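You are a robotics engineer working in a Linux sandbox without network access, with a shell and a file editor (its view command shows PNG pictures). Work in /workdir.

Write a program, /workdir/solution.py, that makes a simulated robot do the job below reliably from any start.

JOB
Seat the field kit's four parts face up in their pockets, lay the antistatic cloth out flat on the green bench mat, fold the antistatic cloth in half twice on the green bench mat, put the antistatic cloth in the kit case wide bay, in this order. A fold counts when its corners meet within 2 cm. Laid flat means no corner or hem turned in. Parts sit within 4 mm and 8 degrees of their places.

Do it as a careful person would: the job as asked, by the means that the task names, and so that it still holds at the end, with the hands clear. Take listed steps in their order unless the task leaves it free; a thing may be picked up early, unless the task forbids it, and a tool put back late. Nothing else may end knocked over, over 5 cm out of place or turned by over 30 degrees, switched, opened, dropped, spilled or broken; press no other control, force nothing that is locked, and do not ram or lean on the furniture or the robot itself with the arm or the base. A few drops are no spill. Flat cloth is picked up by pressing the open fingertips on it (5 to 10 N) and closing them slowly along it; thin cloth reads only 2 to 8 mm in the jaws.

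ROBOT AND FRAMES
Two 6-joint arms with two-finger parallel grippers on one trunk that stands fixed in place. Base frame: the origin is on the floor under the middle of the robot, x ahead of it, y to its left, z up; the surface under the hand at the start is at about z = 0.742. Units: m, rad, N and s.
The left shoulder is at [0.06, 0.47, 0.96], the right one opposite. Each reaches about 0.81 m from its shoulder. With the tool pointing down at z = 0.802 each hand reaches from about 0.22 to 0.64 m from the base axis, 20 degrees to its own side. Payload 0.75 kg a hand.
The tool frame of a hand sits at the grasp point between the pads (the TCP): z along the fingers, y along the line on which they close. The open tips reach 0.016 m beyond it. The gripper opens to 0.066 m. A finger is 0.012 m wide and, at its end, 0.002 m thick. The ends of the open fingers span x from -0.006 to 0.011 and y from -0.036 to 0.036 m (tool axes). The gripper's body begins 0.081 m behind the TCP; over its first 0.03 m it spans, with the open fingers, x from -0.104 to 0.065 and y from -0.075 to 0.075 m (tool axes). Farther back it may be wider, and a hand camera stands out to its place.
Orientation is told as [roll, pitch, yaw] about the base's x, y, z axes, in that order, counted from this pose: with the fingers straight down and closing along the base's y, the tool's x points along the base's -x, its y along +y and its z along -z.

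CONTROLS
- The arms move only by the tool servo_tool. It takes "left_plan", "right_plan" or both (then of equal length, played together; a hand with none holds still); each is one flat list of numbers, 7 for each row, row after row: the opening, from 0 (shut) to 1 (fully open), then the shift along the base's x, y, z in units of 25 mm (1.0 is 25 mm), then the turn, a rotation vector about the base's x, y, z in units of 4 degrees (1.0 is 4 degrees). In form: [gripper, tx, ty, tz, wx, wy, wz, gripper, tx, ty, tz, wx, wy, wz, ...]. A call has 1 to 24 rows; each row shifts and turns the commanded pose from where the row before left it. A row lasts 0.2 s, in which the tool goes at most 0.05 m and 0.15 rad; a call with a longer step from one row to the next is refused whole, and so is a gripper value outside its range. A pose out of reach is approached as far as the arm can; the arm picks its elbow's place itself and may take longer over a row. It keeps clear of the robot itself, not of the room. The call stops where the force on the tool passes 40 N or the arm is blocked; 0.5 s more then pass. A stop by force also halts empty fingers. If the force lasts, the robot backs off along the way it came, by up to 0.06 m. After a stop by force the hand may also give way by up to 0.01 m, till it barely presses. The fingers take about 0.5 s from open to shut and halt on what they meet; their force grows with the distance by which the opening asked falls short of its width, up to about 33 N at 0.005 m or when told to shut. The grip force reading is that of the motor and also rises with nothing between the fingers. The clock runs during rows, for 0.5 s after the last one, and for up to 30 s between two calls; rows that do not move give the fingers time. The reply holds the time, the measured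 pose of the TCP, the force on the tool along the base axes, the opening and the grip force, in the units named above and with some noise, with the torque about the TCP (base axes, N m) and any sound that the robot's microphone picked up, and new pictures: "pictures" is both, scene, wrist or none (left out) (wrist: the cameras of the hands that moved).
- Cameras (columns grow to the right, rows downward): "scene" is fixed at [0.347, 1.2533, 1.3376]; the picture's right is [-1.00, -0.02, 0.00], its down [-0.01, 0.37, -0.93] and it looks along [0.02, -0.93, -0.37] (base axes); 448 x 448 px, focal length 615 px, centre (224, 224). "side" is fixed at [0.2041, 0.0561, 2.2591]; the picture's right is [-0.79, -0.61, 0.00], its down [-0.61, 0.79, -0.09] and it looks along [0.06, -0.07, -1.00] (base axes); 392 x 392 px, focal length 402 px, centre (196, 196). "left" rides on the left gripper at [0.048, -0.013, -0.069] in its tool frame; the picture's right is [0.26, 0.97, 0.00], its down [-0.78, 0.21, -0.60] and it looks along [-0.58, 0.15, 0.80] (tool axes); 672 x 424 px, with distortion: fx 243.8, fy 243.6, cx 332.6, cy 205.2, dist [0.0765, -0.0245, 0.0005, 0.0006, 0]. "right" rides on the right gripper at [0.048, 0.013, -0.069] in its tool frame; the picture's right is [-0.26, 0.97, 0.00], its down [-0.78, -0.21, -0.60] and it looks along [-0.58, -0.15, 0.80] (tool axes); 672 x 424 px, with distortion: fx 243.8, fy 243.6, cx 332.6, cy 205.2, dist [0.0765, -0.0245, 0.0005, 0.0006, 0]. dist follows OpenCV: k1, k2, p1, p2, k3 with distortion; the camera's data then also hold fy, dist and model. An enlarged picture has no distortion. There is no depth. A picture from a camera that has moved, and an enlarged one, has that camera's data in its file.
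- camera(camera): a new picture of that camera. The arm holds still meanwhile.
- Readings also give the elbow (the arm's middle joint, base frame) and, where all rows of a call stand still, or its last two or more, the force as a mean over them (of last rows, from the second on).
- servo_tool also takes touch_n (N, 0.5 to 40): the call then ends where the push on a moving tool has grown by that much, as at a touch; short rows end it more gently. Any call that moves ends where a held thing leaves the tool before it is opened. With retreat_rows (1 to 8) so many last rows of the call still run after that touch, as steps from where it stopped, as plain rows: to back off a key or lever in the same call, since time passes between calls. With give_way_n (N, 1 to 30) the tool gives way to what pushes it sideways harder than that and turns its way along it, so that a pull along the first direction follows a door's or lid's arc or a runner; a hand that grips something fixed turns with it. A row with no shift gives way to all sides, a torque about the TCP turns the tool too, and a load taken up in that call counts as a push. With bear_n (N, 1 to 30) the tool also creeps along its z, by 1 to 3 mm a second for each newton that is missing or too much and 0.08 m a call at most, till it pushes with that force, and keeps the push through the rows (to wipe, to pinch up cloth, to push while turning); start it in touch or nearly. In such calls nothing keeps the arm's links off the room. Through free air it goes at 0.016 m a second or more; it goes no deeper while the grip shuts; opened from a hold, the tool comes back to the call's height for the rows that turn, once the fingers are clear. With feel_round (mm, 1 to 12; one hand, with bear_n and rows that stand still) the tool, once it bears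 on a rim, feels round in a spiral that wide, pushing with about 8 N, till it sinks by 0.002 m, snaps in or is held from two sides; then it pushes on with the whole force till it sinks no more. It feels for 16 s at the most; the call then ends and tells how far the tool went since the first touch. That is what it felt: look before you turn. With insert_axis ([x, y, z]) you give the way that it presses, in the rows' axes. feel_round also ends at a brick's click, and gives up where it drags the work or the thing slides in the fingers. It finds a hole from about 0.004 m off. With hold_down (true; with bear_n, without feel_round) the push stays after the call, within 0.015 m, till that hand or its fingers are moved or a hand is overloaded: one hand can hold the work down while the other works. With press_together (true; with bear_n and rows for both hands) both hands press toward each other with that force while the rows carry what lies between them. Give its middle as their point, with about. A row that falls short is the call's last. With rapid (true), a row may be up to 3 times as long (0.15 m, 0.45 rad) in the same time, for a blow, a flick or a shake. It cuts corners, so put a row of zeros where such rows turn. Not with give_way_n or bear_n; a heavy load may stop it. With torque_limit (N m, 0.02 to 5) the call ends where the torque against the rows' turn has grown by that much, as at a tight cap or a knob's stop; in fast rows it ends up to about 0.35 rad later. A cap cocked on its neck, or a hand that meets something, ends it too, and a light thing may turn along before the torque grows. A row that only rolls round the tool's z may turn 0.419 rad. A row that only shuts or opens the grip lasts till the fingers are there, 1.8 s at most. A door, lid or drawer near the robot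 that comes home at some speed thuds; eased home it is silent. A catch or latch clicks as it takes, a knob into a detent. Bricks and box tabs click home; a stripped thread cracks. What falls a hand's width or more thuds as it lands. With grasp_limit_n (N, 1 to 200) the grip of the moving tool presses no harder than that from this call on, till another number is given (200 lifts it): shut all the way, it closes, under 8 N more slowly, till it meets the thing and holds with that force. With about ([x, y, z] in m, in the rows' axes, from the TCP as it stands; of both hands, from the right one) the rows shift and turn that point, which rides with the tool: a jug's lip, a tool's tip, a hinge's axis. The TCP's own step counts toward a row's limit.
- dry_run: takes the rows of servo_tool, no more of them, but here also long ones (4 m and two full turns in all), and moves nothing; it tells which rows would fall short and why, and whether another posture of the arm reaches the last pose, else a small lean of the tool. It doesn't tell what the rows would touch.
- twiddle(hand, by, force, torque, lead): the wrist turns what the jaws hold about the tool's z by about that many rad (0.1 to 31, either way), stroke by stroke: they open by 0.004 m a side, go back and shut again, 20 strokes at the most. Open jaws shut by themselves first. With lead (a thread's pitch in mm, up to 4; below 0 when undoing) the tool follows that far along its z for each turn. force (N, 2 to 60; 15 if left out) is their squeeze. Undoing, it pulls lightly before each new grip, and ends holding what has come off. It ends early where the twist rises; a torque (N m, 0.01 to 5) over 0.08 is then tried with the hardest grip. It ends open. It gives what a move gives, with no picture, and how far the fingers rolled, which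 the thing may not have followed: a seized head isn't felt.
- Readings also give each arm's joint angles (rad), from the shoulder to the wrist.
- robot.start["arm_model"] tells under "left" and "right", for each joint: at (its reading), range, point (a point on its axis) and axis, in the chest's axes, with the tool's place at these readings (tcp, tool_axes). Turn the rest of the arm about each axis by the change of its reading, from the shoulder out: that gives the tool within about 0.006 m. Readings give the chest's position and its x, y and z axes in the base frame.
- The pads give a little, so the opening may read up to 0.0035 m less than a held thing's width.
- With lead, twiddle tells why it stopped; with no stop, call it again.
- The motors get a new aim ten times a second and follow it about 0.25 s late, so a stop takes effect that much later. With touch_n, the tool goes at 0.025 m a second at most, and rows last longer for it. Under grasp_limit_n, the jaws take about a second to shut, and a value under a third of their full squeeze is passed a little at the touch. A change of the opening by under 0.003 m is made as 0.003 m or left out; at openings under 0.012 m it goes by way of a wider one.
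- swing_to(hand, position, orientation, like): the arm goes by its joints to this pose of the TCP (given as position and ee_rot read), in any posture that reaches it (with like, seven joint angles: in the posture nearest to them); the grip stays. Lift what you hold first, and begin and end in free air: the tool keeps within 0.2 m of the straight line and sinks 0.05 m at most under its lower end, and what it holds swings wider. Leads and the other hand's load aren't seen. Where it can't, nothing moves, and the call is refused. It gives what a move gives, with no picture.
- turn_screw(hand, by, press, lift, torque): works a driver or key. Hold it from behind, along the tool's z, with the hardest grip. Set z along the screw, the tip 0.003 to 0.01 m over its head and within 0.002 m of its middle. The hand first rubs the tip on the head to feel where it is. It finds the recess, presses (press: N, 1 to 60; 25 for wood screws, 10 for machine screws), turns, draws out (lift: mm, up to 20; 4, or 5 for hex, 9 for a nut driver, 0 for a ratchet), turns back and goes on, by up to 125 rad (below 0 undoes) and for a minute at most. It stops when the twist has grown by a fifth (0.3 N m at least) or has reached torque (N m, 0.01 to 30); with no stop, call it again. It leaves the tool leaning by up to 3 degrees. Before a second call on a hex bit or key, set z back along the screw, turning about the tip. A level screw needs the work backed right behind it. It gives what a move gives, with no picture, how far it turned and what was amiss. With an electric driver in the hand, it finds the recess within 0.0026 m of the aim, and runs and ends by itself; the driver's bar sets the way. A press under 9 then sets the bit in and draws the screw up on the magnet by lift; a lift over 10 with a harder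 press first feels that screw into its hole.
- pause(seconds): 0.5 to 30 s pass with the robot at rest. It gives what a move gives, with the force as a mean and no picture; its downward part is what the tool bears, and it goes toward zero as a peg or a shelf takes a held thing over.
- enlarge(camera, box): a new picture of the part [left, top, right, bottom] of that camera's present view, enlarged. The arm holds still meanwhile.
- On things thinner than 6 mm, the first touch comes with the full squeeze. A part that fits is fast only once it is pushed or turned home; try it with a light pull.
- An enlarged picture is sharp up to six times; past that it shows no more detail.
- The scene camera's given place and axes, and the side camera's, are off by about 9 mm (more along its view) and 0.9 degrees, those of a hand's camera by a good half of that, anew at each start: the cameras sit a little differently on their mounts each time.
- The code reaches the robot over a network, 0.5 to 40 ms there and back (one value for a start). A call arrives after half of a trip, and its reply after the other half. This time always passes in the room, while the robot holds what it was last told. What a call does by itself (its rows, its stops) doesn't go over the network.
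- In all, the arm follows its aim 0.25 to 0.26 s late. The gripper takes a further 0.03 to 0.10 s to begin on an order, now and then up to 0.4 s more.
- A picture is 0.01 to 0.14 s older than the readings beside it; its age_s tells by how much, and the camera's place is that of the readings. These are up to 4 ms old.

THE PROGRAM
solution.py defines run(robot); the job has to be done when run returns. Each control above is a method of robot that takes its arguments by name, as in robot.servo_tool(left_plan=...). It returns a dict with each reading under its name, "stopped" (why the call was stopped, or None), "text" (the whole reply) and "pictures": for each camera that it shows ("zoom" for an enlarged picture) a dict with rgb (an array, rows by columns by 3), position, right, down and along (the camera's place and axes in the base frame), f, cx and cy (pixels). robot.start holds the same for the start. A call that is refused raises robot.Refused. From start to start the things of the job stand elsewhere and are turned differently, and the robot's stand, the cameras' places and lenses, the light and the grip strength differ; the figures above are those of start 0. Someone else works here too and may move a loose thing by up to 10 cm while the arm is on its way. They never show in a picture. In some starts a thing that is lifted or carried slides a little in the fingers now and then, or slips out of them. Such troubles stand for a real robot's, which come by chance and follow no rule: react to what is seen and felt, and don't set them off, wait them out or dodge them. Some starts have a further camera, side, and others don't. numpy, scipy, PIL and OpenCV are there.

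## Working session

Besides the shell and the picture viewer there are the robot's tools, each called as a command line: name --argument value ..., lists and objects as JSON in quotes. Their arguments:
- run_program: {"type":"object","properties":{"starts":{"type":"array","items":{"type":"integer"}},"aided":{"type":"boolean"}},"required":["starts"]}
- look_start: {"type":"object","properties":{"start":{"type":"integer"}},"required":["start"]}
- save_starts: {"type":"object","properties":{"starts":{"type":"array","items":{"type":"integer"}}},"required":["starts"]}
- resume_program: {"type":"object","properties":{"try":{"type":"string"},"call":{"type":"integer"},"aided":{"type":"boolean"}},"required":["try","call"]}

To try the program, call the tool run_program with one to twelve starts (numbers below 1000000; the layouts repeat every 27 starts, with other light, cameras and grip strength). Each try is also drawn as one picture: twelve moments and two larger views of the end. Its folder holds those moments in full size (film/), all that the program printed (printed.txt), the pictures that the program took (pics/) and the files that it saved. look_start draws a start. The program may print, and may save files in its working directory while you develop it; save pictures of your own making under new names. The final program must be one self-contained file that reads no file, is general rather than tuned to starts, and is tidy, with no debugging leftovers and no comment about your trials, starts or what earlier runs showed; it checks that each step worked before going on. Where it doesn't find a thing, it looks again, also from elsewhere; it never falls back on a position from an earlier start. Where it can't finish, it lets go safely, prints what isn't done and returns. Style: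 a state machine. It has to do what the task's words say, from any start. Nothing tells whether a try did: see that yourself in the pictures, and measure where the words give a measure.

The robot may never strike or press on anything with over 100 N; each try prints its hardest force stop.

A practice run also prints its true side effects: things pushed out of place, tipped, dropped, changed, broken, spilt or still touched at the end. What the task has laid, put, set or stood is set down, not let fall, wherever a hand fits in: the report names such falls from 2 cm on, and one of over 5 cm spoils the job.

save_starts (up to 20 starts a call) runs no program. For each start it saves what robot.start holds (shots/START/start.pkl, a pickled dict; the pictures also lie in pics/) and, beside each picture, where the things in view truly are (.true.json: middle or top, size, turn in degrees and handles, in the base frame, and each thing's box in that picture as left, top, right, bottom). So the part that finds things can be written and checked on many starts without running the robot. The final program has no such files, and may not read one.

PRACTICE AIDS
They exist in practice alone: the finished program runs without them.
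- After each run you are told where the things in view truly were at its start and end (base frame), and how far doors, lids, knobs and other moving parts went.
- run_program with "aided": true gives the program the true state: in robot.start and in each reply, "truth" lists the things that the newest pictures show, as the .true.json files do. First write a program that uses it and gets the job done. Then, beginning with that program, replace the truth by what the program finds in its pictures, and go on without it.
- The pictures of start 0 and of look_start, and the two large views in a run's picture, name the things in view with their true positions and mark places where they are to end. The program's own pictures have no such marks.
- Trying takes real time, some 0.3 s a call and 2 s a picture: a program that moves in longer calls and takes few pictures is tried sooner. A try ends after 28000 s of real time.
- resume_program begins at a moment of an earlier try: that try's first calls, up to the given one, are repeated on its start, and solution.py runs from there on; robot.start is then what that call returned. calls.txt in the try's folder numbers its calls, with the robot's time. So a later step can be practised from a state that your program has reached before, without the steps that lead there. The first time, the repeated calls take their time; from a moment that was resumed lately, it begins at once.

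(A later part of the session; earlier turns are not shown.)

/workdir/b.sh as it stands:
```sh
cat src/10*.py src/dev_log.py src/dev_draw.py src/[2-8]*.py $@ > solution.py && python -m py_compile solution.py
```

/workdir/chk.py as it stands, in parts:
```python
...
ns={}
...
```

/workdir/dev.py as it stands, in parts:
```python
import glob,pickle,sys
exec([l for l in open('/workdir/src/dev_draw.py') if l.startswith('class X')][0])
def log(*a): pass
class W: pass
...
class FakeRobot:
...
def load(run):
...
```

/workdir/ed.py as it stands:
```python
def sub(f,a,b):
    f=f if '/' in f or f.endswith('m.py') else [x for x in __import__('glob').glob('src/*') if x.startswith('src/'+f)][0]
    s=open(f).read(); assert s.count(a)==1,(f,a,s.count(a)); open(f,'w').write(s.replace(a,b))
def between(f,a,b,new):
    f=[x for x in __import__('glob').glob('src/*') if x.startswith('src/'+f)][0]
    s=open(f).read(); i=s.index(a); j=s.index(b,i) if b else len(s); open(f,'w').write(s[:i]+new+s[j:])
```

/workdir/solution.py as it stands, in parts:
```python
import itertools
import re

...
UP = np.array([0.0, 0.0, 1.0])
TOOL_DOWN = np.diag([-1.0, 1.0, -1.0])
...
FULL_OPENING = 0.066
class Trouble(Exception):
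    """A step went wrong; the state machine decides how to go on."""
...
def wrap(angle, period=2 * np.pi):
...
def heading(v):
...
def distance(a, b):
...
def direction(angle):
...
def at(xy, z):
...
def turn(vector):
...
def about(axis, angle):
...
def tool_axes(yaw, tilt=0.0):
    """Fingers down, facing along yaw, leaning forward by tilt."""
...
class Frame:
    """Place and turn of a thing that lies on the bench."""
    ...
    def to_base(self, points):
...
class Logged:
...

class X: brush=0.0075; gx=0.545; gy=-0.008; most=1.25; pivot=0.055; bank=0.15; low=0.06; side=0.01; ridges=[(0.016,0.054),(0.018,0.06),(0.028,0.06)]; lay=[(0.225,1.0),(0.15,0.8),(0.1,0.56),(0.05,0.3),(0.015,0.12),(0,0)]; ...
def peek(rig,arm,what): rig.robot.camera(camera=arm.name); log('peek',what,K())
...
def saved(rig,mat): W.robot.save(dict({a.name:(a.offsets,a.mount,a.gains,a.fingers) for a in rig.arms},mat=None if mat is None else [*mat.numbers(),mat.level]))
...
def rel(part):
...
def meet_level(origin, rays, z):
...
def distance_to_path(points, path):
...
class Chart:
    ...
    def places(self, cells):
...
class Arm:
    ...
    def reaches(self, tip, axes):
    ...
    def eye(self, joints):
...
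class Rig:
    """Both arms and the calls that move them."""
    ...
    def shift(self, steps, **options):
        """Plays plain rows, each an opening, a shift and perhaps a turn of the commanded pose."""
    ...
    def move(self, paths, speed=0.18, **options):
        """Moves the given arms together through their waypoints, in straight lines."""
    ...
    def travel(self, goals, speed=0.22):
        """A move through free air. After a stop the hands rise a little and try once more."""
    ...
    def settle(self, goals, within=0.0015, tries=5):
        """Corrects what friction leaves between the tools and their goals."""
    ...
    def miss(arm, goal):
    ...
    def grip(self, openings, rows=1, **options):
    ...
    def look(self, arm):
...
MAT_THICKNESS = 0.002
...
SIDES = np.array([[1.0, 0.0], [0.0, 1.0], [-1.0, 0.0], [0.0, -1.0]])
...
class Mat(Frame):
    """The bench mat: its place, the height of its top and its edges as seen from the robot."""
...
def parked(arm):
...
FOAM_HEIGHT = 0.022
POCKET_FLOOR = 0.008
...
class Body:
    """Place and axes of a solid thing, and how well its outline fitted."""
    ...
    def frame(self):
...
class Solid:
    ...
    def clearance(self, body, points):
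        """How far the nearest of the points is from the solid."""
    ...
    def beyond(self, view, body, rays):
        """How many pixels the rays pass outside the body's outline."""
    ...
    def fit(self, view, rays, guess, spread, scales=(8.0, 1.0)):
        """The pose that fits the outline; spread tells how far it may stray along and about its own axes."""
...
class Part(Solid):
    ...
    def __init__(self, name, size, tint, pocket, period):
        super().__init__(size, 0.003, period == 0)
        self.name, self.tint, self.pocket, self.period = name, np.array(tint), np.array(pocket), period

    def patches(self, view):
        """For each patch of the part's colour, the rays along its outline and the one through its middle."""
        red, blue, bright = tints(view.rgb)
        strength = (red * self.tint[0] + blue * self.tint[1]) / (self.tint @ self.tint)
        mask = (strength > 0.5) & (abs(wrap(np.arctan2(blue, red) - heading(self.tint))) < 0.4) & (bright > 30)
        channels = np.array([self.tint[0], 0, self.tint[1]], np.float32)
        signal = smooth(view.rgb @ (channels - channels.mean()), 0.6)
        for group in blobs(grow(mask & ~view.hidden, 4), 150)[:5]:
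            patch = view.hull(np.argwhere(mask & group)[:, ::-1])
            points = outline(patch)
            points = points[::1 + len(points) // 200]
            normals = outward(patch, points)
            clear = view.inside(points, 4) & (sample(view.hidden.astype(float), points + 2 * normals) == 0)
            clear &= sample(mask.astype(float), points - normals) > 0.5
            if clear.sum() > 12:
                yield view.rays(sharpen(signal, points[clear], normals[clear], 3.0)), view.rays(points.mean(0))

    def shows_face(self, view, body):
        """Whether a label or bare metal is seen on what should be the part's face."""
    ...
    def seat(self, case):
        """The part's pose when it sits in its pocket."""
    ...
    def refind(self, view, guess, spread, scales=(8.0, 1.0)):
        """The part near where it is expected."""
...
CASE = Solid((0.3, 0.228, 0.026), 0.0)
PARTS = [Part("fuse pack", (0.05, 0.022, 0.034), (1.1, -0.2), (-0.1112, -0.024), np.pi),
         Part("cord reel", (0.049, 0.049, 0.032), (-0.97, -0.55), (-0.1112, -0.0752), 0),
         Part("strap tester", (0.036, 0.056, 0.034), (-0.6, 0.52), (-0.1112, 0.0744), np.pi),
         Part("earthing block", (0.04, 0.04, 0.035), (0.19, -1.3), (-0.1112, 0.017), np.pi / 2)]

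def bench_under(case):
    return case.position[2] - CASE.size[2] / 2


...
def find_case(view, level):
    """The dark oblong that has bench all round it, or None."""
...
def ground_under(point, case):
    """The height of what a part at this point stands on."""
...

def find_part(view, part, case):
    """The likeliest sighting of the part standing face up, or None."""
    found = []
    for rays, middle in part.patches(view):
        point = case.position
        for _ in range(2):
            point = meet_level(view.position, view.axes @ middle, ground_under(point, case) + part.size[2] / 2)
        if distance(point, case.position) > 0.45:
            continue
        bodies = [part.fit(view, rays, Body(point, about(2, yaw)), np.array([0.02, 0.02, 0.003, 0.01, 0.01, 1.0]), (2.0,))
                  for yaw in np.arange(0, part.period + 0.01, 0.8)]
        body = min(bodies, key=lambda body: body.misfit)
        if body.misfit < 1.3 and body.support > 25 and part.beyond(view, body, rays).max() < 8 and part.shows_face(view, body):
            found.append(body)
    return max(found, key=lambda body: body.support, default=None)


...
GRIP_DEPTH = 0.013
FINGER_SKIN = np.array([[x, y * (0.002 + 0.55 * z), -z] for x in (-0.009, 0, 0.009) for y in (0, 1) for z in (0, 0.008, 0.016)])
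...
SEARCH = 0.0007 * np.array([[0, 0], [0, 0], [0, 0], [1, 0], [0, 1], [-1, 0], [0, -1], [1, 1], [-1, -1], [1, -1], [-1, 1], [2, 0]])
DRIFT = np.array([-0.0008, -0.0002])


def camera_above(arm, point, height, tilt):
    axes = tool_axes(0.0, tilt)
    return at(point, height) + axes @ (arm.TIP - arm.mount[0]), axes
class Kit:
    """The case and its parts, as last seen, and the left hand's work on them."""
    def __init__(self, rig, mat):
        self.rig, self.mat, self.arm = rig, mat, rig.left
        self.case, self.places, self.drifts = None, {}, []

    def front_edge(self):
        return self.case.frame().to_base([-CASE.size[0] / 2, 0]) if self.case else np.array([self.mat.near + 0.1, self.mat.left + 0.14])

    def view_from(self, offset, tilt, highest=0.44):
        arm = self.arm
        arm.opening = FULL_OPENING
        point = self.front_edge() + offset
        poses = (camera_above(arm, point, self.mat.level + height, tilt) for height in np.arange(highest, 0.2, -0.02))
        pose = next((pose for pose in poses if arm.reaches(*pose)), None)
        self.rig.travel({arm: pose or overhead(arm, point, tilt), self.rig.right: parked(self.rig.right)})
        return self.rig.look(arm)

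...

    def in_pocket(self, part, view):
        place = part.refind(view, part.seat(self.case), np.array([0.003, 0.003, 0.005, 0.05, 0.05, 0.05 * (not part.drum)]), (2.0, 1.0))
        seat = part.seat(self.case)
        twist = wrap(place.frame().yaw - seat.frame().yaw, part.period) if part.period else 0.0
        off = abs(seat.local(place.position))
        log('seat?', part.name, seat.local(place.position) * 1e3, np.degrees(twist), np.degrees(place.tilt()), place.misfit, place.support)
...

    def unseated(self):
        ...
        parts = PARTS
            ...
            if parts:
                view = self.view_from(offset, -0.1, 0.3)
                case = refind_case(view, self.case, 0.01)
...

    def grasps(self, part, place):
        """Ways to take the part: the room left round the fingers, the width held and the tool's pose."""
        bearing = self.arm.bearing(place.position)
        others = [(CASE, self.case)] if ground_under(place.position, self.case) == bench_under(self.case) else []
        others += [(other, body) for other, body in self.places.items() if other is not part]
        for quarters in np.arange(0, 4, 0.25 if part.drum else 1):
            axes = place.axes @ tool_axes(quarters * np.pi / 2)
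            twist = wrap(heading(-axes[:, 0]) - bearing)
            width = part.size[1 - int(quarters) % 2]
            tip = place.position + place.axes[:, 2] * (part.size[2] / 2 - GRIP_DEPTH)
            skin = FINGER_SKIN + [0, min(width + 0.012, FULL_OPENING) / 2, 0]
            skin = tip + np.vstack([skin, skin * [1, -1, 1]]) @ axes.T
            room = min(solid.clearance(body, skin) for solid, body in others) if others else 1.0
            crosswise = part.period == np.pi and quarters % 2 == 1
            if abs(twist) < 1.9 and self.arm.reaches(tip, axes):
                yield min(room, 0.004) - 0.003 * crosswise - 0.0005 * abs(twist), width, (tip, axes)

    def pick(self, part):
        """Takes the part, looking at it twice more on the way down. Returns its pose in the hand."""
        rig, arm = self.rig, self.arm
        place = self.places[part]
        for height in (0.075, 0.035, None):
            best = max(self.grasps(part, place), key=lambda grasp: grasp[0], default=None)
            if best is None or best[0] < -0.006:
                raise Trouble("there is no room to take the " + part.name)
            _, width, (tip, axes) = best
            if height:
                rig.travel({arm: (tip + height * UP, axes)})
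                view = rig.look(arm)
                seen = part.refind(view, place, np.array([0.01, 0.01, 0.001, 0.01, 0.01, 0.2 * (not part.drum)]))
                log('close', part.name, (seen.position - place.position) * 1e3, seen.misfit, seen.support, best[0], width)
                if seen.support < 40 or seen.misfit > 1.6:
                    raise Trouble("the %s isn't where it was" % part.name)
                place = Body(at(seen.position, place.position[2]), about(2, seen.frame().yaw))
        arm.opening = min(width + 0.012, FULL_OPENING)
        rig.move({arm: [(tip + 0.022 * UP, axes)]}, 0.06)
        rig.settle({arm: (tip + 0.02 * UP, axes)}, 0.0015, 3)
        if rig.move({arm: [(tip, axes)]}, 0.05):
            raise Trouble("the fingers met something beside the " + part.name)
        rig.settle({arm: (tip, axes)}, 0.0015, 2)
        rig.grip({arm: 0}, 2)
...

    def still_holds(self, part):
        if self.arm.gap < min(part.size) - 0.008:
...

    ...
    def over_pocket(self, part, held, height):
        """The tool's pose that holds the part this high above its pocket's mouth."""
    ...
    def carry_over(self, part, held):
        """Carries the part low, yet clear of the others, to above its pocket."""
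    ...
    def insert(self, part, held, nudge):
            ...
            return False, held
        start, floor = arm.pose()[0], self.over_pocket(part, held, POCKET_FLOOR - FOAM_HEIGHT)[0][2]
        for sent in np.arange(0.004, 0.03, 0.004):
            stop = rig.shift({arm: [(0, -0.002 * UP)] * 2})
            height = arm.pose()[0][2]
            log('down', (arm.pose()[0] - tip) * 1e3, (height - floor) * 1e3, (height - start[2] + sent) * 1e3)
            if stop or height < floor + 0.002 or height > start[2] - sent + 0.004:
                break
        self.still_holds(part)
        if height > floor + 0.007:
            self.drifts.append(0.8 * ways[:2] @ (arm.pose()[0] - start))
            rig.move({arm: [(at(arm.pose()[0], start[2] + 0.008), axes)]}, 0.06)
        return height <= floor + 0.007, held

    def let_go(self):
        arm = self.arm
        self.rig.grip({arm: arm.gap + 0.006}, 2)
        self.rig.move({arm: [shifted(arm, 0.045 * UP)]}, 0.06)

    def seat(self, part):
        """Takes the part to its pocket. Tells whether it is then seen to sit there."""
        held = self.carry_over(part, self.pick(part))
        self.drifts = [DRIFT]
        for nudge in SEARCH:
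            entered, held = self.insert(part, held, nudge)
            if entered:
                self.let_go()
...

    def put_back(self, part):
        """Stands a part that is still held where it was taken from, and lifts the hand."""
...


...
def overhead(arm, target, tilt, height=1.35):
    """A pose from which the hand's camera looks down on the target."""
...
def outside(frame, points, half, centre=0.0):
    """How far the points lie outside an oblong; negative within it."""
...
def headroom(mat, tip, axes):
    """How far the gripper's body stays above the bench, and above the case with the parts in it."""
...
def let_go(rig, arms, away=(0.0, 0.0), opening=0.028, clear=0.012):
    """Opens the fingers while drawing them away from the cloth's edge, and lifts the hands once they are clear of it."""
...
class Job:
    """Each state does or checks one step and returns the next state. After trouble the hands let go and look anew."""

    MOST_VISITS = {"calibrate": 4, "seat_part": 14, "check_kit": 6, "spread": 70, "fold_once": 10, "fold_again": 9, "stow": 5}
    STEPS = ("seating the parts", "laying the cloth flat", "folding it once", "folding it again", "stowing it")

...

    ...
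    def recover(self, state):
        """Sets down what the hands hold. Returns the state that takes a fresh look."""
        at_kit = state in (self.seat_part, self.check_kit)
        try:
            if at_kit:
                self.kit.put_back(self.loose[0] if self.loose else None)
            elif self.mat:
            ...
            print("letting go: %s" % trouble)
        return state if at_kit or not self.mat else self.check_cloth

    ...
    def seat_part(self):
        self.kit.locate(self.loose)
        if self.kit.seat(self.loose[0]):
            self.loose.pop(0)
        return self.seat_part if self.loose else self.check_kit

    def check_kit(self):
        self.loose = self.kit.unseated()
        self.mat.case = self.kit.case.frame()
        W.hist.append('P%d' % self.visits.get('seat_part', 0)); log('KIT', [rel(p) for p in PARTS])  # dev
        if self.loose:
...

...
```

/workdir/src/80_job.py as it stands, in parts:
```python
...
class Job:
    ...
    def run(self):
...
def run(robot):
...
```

View /workdir/v/a.png

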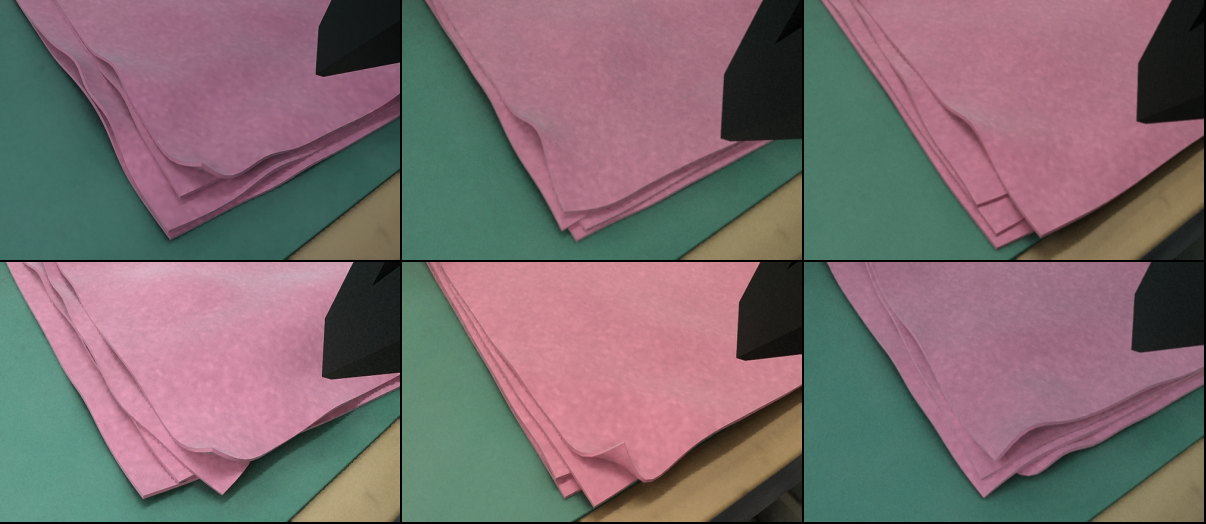

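```bash
cd /workdir && cat > t_.py <<'EOF'
import subprocess,re,numpy as np
txt=subprocess.run("python fo.py 076 27 28 30 31 32 34 36 37 38; python fo.py 075 1 11 12 16 17 19 4 6 9",shell=True,capture_output=True,text=True).stdout
D=np.array([[[0,0,1]]+[eval(x) for x in m] for m in re.findall(r'F2 (\S+) (\S+) (\S+)',txt)],float); D=D[abs(D).max((1,2))<100]
print(len(D))
for a in (0,2,4,6,8):
    out=[]
    for t in (-2,0,2,4,6):
        d=D.copy(); d[:,1,1]+=a; d[:,2,1]+=t; d[:,3,1]+=t+a
        s=np.linalg.norm(d[:,:,None,:2]-d[:,None,:,:2],axis=-1).max((1,2)); s3=np.linalg.norm(d[:,:,None]-d[:,None],axis=-1).max((1,2))
        out.append('t%d %.1f/%d %.1f/%d'%(t,s.mean(),(s>20).sum(),s3.mean(),(s3>20).sum()))
    print('a',a,' | '.join(out))
EOF
python t_.py
```

```text
18
a 0 t-2 14.9/3 18.5/8 | t0 13.9/3 17.6/6 | t2 13.1/2 17.0/5 | t4 12.7/3 16.7/6 | t6 12.8/2 16.5/4
a 2 t-2 14.3/4 17.8/7 | t0 13.3/4 17.0/6 | t2 12.5/3 16.4/6 | t4 12.2/3 16.1/5 | t6 12.1/2 16.0/4
a 4 t-2 14.2/3 17.5/6 | t0 13.2/3 16.7/6 | t2 12.5/2 16.2/5 | t4 12.2/2 15.9/5 | t6 12.0/1 15.9/4
a 6 t-2 14.4/3 17.4/5 | t0 13.5/3 16.8/5 | t2 12.9/2 16.3/4 | t4 12.5/2 16.1/4 | t6 12.3/1 16.2/3
a 8 t-2 15.0/3 17.7/5 | t0 14.0/3 17.1/5 | t2 13.4/2 16.7/4 | t4 13.0/2 16.5/4 | t6 12.8/1 16.7/3
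```

```bash
cd /workdir && python - <<'EOF'
from ed import *
sub('dev_draw','aside=0.002','aside=0.006'); sub('dev_draw','out2=0.002','out2=0.007'); sub('dev_draw','even2=0.007','even2=0.006')
sub('10','import itertools\n','import copy\nimport itertools\n')
sub('42','''    def patches(self, view):''','''    def laid(self, stance):
        """The part as it lies in one of the STANCES."""
        laid = copy.copy(self)
        laid.points, laid.size, laid.on_side = self.points @ stance.T, abs(stance) @ self.size, stance[2, 2] < 0.5
        laid.drum, laid.period = self.drum and not laid.on_side, np.pi
        return laid

    def patches(self, view):''')
sub('42','''np.array(tint), np.array(pocket), period
''','''np.array(tint), np.array(pocket), period
        self.on_side = False
''')
sub('42','''

def bench_under(case):''','''STANCES = [np.eye(3), about(1, np.pi / 2), about(1, np.pi / 2) @ about(2, np.pi / 2)]


def bench_under(case):''')
between('42','def find_part',None,'''def sightings(view, part, case, lean=0.01):
    """The poses in which the part would fill the patches of its colour near the case."""
    for rays, middle in part.patches(view):
        point = case.position
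        for _ in range(2):
            point = meet_level(view.position, view.axes @ middle, ground_under(point, case) + part.size[2] / 2)
        if distance(point, case.position) > 0.45:
            continue
        spread = np.array([0.02, 0.02, 0.002 + 0.1 * lean, lean, lean, 1.0])
        bodies = [part.fit(view, rays, Body(point, about(2, yaw)), spread, (2.0,)) for yaw in np.arange(0, part.period + 0.01, 0.8)]
        body = min(bodies, key=lambda body: body.misfit)
        if body.misfit < 1.3 and body.support > 25 and part.beyond(view, body, rays).max() < 8:
            yield body


def find_part(view, part, case):
    """The likeliest sighting of the part standing face up, or None."""
    return max((body for body in sightings(view, part, case) if part.shows_face(view, body)), key=lambda body: body.support, default=None)
''')
sub('43','''DRIFT = np.array([-0.0008, -0.0002])
''','''DRIFT = np.array([-0.0008, -0.0002])
VIEWPOINTS = [((0, 0), -0.17), ((0, 0), -0.17), ((-0.09, -0.1), -0.1), ((-0.09, 0.1), -0.1), ((-0.13, 0), 0.0),
              ((-0.12, -0.2), 0.0), ((0, 0), 0.25), ((-0.08, 0.2), 0.0)]
ROLL_TILTS = np.linspace(-0.5, 0.95, 5)
''')
sub('43','''        self.case, self.places, self.drifts = None, {}, []
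''','''        self.case, self.places, self.drifts = None, {}, []
        self.taken, self.taken_from = None, {}
''')
between('43','    def view_from','    def in_pocket','''    def view_from(self, point, tilt, highest=0.44):
        arm = self.arm
        arm.opening = FULL_OPENING
        poses = (camera_above(arm, point, self.mat.level + height, tilt) for height in np.arange(highest, 0.19, -0.02))
        pose = next((pose for pose in poses if arm.reaches(*pose)), None)
        self.rig.travel({arm: pose or overhead(arm, point, tilt), self.rig.right: parked(self.rig.right)})
        return self.rig.look(arm)

    def locate(self, wanted):
        """Looks for the case and the wanted parts, from further places while something is missing."""
        self.places, settled = {}, False
        for offset, tilt in VIEWPOINTS:
            view = self.view_from(self.front_edge() + offset, tilt)
            case = None if settled else find_case(view, self.mat.level - MAT_THICKNESS)
            self.case = case or self.case
            settled = settled or (case is not None and abs(view.position[0] - self.front_edge()[0]) < 0.03)
            for part in PARTS if settled else ():
                place = self.places.get(part) or find_part(view, part, self.case)
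                self.places.update({part: place} if place else {})
            if settled and all(part in self.places for part in wanted):
                break
        if not settled:
            raise Trouble("the case isn't to be seen")
        self.mat.case = self.case.frame()

''')
sub('43','view = self.view_from(offset, -0.1, 0.3)','view = self.view_from(self.front_edge() + offset, -0.1, 0.3)')
between('43','    def grasps','    def still_holds','''    def grasps(self, part, place):
        """Ways to take the part from above: the room left round the fingers, the width held and the tool's pose."""
        bearing = self.arm.bearing(place.position)
        others = [(CASE, self.case)] if ground_under(place.position, self.case) == bench_under(self.case) else []
        others += [(other, body) for other, body in self.places.items() if other is not part]
        for quarters in np.arange(0, 4, 0.25 if part.drum else 1):
            axes = tool_axes(place.frame().yaw + quarters * np.pi / 2)
            twist = wrap(heading(-axes[:, 0]) - bearing)
            width = part.size[1 - int(quarters) % 2]
            tip = place.position + UP * (part.size[2] / 2 - GRIP_DEPTH)
            skin = FINGER_SKIN + [0, min(width + 0.012, FULL_OPENING) / 2, 0]
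            skin = tip + np.vstack([skin, skin * [1, -1, 1]]) @ axes.T
            room = min(solid.clearance(body, skin) for solid, body in others) if others else 1.0
            crosswise = part.period == np.pi and quarters % 2 == 1
            if abs(twist) < 1.9 and self.arm.reaches(tip, axes):
                yield min(room, 0.004) - 0.003 * crosswise - 0.0005 * abs(twist), width, (tip, axes)

    def pick(self, part, place, grasps):
        """Takes the part by the best of the grasps, looking at it twice more on the way down. Returns where it stood."""
        rig, arm = self.rig, self.arm
        for height in (0.075, 0.035, None):
            best = max(grasps(part, place), key=lambda grasp: grasp[0], default=None)
            if best is None or best[0] < -0.006:
                raise Trouble("there is no room to take the " + part.name)
            _, width, (tip, axes) = best
            if height:
                rig.travel({arm: (tip + height * UP, axes)})
                view = rig.look(arm)
                lean = 0.01 + place.tilt() / 4
                seen = part.refind(view, place, np.array([0.01, 0.01, 0.001, lean, lean, 0.2 * (not part.drum)]))
                log('close', part.name, (seen.position - place.position) * 1e3, seen.misfit, seen.support, best[0], width)
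                if seen.support < 40 or seen.misfit > 1.6:
                    raise Trouble("the %s isn't where it was" % part.name)
                place = Body(at(seen.position, place.position[2]), about(2, seen.frame().yaw - place.frame().yaw) @ place.axes)
        arm.opening = min(width + 0.012, FULL_OPENING)
        rig.move({arm: [(tip + 0.022 * UP, axes)]}, 0.06)
        rig.settle({arm: (tip + 0.02 * UP, axes)}, 0.0015, 3)
        self.taken, self.taken_from[part.name] = (tip, axes), tip[:2]
        if rig.move({arm: [(tip, axes)]}, 0.05):
            raise Trouble("the fingers met something beside the " + part.name)
        rig.settle({arm: (tip, axes)}, 0.0015, 2)
        rig.grip({arm: 0}, 2)
        log('gripped', (arm.pose()[0] - tip) * 1e3, arm.gap, width)
        if not width - 0.008 < arm.gap < width + 0.006:
            raise Trouble("the fingers missed the " + part.name)
        return place

    def pose_in_hand(self, part, place):
        """How a part that was just taken from above sits in the hand."""
        quarters = 0 if part.period < np.pi else round(heading(place.axes[:, 0] @ self.taken[1] @ TOOL_DOWN) / (np.pi / 2))
        return Body(np.array([0, 0, part.size[2] / 2 - GRIP_DEPTH]), tool_axes(0.0).T @ about(2, wrap(quarters * np.pi / 2, np.pi)))

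''')
between('43','        start, floor = arm.pose()','    def let_go','''        start, floor = arm.pose()[0], self.over_pocket(part, held, POCKET_FLOOR - FOAM_HEIGHT)[0][2]
        sent = self.press_down(start[2], floor)
        drift = ways[:2] @ (arm.pose()[0] - start)
        for radius in (0.003, 0.0045):
            if sent and arm.pose()[0][2] > floor + 0.007:
                circle = [np.zeros(3), *(at(radius * direction(angle), 0) for angle in np.linspace(0, 2 * np.pi, 9)), np.zeros(3)]
                sent = not rig.shift({arm: [(0, step) for step in np.diff(circle, axis=0)]}) and self.press_down(sent, floor)
                log('circled', radius, (arm.pose()[0] - start) * 1e3, (arm.pose()[0][2] - floor) * 1e3)
        self.still_holds(part)
        if arm.pose()[0][2] <= floor + 0.007:
            return True, held
        self.drifts.append(np.clip(0.8 * drift, -0.0015, 0.0015))
        rig.move({arm: [(at(arm.pose()[0], start[2] + 0.008), axes)]}, 0.06)
        return False, held

    def press_down(self, sent, floor):
        """Lowers the hand while it follows. Returns the height it was last sent to, or None after a stop."""
        while floor + 0.002 < self.arm.pose()[0][2] < sent + 0.006:
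            sent -= 0.004
            if self.rig.shift({self.arm: [(0, -0.002 * UP)] * 2}):
                return None
            log('down', (self.arm.pose()[0][2] - floor) * 1e3, (self.arm.pose()[0][2] - sent) * 1e3)
        return sent

''')
sub('43','''        held = self.carry_over(part, self.pick(part))
''','''        held = self.carry_over(part, self.pose_in_hand(part, self.pick(part, self.places[part], self.grasps)))
''')
between('43','    def put_back',None,'''    def put_back(self):
        """Stands a part that is still held where it was taken from, and lifts the hand."""
        arm = self.arm
        if arm.opening == 0 and arm.gap > 0.01 and self.taken:
            (tip, axes), (goal, goal_axes) = arm.pose(), self.taken
            high = max(tip[2], goal[2] + 0.05 * (self.rig.miss(arm, self.taken) > 0.02))
            self.rig.move({arm: [(at(tip, high), axes), (at(goal, high), goal_axes)]}, 0.1)
            self.rig.move({arm: [(goal + 0.001 * UP, goal_axes)]}, touch_n=12)
        self.let_go()

    def find_fallen(self, part):
        """The part in the stance that fits it best, near the way that it was carried, and its place."""
        way = np.array([self.taken_from[part.name], part.seat(self.case).position[:2]])
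        point, found = way.mean(0), None
        for height in (0.4, 0.3, 0.2):
            view = self.view_from(point - [0.2 * height, 0], -0.15, height)
            seen = [(laid, body) for laid in map(part.laid, STANCES) for lean in (0.01, 0.15) for body in sightings(view, laid, self.case, lean)
                    if distance_to_path(body.position[None, :2], way)[0] < 0.2]
            found = min(seen, key=lambda sighting: sighting[1].misfit + 0.1 * (sighting[1].tilt() > 0.03), default=found)
            point = found[1].position[:2] if found else way[int(height > 0.35)]
            log('fallen', part.name, [((laid.size * 1e3).astype(int).tolist(), round(body.misfit, 2), round(body.tilt(), 2)) for laid, body in seen], rel(part))
        if not found:
            raise Trouble("the %s isn't to be seen" % part.name)
        return found

    def rolling_place(self):
        """A clear spot, and the way to face there, where the hand can tilt through a quarter turn."""
        def room(spot, yaw):
            poses = [(at(spot, self.mat.level + height), tool_axes(yaw, tilt)) for height in (0.015, 0.07) for tilt in ROLL_TILTS]
            if not all(self.arm.reaches(tip + at(stray, 0), axes) and headroom(self.mat, tip, axes) > 0.004
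                       for tip, axes in poses for stray in 0.012 * SIDES):
                return -1.0
            swept = spot + np.outer([-0.15, 0.1], direction(yaw))
            gaps = [distance_to_path(body.position[None, :2], swept)[0] - 0.11 for body in self.places.values()]
            return min(outside(self.mat.case, spot, CASE.size[:2] / 2) - 0.06, *gaps, 0.02) - 0.001 * abs(yaw)
        spots = [np.array(spot) for spot in itertools.product((0.3, 0.33), np.arange(0.02, 0.62, 0.04))]
        return max(itertools.product(spots, np.arange(-1.6, 1.7, 0.4)), key=lambda choice: room(*choice))

    def turn_over(self, part):
        """One step towards standing a fallen part face up: it is brought to a clear spot, or there rolled onto its next side."""
        rig, arm = self.rig, self.arm
        laid, place = self.find_fallen(part)
        spot, yaw = self.rolling_place()
        period = np.pi if laid.on_side else 1e-6 if laid.drum else np.pi / 2
        log('roll at', spot, yaw, place.position, place.frame().yaw)

        def askew(place):
            return wrap(place.frame().yaw - yaw, period)

        def tilted_grasp(laid, place):
            axes = tool_axes(yaw + askew(place), ROLL_TILTS[0])
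            yield 0.0, laid.size @ abs(axes[:, 1] @ place.axes).round() if not laid.drum else laid.size[0], (place.position + 0.003 * axes[:, 2], axes)
        if distance(place.position, spot) < 0.03 and abs(askew(place)) < 0.25:
            place = self.pick(laid, place, tilted_grasp)
            length = laid.size @ abs(at(direction(yaw), 0) @ place.axes).round() if not laid.drum else laid.size[0]
            poses = [(at(spot, self.mat.level + 0.05), tool_axes(yaw, tilt)) for tilt in ROLL_TILTS]
            goal = at(spot, self.mat.level + length / 2 + 0.002) + 0.003 * poses[-1][1][:, 2], poses[-1][1]
        else:
            held = self.pose_in_hand(laid, self.pick(laid, place, self.grasps))
            goal = at(spot, self.mat.level + laid.size[2] - GRIP_DEPTH + 0.001), about(2, yaw) @ held.axes.T
            poses = [(at(pose[0], goal[0][2] + 0.047), pose[1]) for pose in (self.taken, goal)]
        if rig.move({arm: poses}, 0.1):
            raise Trouble("the %s can't be turned over" % part.name)
        self.still_holds(part)
        rig.settle({arm: (goal[0] + 0.012 * UP, goal[1])}, 0.002, 3)
        rig.move({arm: [goal]}, touch_n=12)
        self.taken_from[part.name] = spot
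        self.let_go()
        rig.travel({arm: (at(spot, self.mat.level + 0.12), tool_axes(yaw))})
''')
sub('80','''        self.kit.locate(self.loose)
        if self.kit.seat(self.loose[0]):
            self.loose.pop(0)
        return self.seat_part if self.loose else self.check_kit
''','''        kit = self.kit
        kit.locate(self.loose)
        self.loose.sort(key=lambda part: (part in kit.places or part.name not in kit.taken_from, part not in kit.places))
        if self.loose[0] in kit.places:
            if kit.seat(self.loose[0]):
                self.loose.pop(0)
            return self.seat_part if self.loose else self.check_kit
        if self.loose[0].name in kit.taken_from:
            return self.turn_part_over
        raise Trouble("the %s isn't to be seen" % self.loose[0].name)

    def turn_part_over(self):
        self.kit.turn_over(self.loose[0])
        W.hist.append('T'); log('TURNED', rel(self.loose[0]))  # dev
        return self.seat_part
''')
sub('80','''        at_kit = state in (self.seat_part, self.check_kit)
''','''        at_kit = state in (self.seat_part, self.turn_part_over, self.check_kit)
''')
sub('80','self.kit.put_back(self.loose[0] if self.loose else None)','self.kit.put_back()')
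sub('80','''        return state if at_kit or not self.mat else self.check_cloth''','''        if state == self.turn_part_over:
            return self.seat_part
        return state if at_kit or not self.mat else self.check_cloth''')
sub('80','"seat_part": 14,','"seat_part": 28,')
sub('80','''        self.mat.case = self.kit.case.frame()
        W.hist''','''        W.hist''')
sub('80','''            mat.case = self.kit.case.frame()
''','')
EOF
cat > k9m.py <<'EOF'
class KitJob(Job):
    MOST_VISITS=dict(Job.MOST_VISITS,seat_part=13)
    def calibrate(s):
        Job.calibrate(s); k=s.kit; n=int(abs(W.robot.start['left_position'][0])*1e4+abs(W.robot.start['right_position'][1])*1e4); part=PARTS[n%4]; W.hist.append(part.name[:4])
        k.locate(PARTS); k.taken_from[part.name]=k.places.pop(part).position[:2]
        for i in range(2+(n//4)%3):
            k.turn_over(part); W.hist.append('t%d'%rel(part)[-1]); log('PRE',rel(part))
        return s.seat_part
    def check_cloth(s):
        W.hist.append([rel(p) for p in PARTS if max(abs(np.array(rel(p))))>2.5]); return None
def run(robot):
    import traceback
    W.robot=robot=Logged(robot); W.hist=[]; W.mat=None; job=KitJob(robot)
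    try: job.run()
    except Exception as e: log(traceback.format_exc()); W.hist.append('EXC '+repr(e)[:90])
    print(round(robot.t),*W.hist); saved(job.rig,W.mat)
EOF
sh b.sh k9m.py && python chk.py; cat > t_.py <<'EOF'
from dev import *
import solution,time
solution.log=lambda *a:None
for run in ('076_start27','076_start30','076_start29','076_start36'):
    L,extra=pickle.load(open('runs/%s/log.pkl'%run,'rb'))
    rig=Rig(FakeRobot(dict(L[0][2]))); mat=Mat(*extra['mat']); mat.case=Frame(*mat.to_base([0.028,0.362]),mat.yaw); rig.left.offsets=extra['left'][0]
    T={t['name']:t for n,kw,r in L[:60] for t in r.get('truth') or []}
    k=Kit(rig,mat)
    for drop in PARTS[:2]:
        k.places={p:Body(np.array(T[p.name]['centre']),np.eye(3)) for p in PARTS if p is not drop and p.name in T}
        t=time.time(); print(run,k.rolling_place(),[b.position[:2].round(2).tolist() for b in k.places.values()],round(time.time()-t,1))
EOF
python t_.py
```

```text
undefined resumed in run
unused: ['glance', 'guarded', 'peek', 'run']
X missing set()
076_start27 (array([0.3 , 0.02]), np.float64(-4.440892098500626e-16)) [[0.31, 0.3], [0.32, 0.19], [0.41, 0.45]] 0.4
076_start27 (array([0.3 , 0.02]), np.float64(-4.440892098500626e-16)) [[0.43, 0.25], [0.32, 0.19], [0.41, 0.45]] 0.4
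076_start30 (array([0.33, 0.58]), np.float64(-0.8000000000000003)) [[0.26, 0.06], [0.33, 0.18], [0.33, 0.25]] 0.4
076_start30 (array([0.3 , 0.02]), np.float64(-4.440892098500626e-16)) [[0.37, 0.35], [0.33, 0.18], [0.33, 0.25]] 0.4
076_start29 (array([0.33, 0.58]), np.float64(-0.8000000000000003)) [[0.32, 0.12], [0.31, 0.2], [0.32, 0.26]] 0.4
076_start29 (array([0.3 , 0.02]), np.float64(-4.440892098500626e-16)) [[0.43, 0.2], [0.31, 0.2], [0.32, 0.26]] 0.4
076_start36 (array([0.33, 0.58]), np.float64(-0.8000000000000003)) [[0.32, 0.12], [0.32, 0.42], [0.33, 0.28]] 0.4
076_start36 (array([0.3 , 0.02]), np.float64(-4.440892098500626e-16)) [[0.42, 0.2], [0.32, 0.42], [0.33, 0.28]] 0.4
```

```bash
cd /workdir && ls src && cat b.sh && cat k9m.py && wc -l src/*.py solution.py
```

```text
10_geometry.py
20_camera.py
30_rig.py
40_survey.py
42_kit.py
43_seat.py
45_cloth.py
50_pinch.py
60_flatten.py
70_fold.py
80_job.py
dev_draw.py
dev_log.py
cat src/10*.py src/dev_log.py src/dev_draw.py src/[2-8]*.py $@ > solution.py && python -m py_compile solution.py
class KitJob(Job):
    MOST_VISITS=dict(Job.MOST_VISITS,seat_part=13)
    def calibrate(s):
        Job.calibrate(s); k=s.kit; n=int(abs(W.robot.start['left_position'][0])*1e4+abs(W.robot.start['right_position'][1])*1e4); part=PARTS[n%4]; W.hist.append(part.name[:4])
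        k.locate(PARTS); k.taken_from[part.name]=k.places.pop(part).position[:2]
        for i in range(2+(n//4)%3):
            k.turn_over(part); W.hist.append('t%d'%rel(part)[-1]); log('PRE',rel(part))
        return s.seat_part
    def check_cloth(s):
        W.hist.append([rel(p) for p in PARTS if max(abs(np.array(rel(p))))>2.5]); return None
def run(robot):
    import traceback
    W.robot=robot=Logged(robot); W.hist=[]; W.mat=None; job=KitJob(robot)
    try: job.run()
    except Exception as e: log(traceback.format_exc()); W.hist.append('EXC '+repr(e)[:90])
    print(round(robot.t),*W.hist); saved(job.rig,W.mat)
   125 src/10_geometry.py
   170 src/20_camera.py
   209 src/30_rig.py
   132 src/40_survey.py
   201 src/42_kit.py
   293 src/43_seat.py
   159 src/45_cloth.py
   261 src/50_pinch.py
   186 src/60_flatten.py
   288 src/70_fold.py
   149 src/80_job.py
    57 src/dev_draw.py
    23 src/dev_log.py
  2269 solution.py
  4522 total
```

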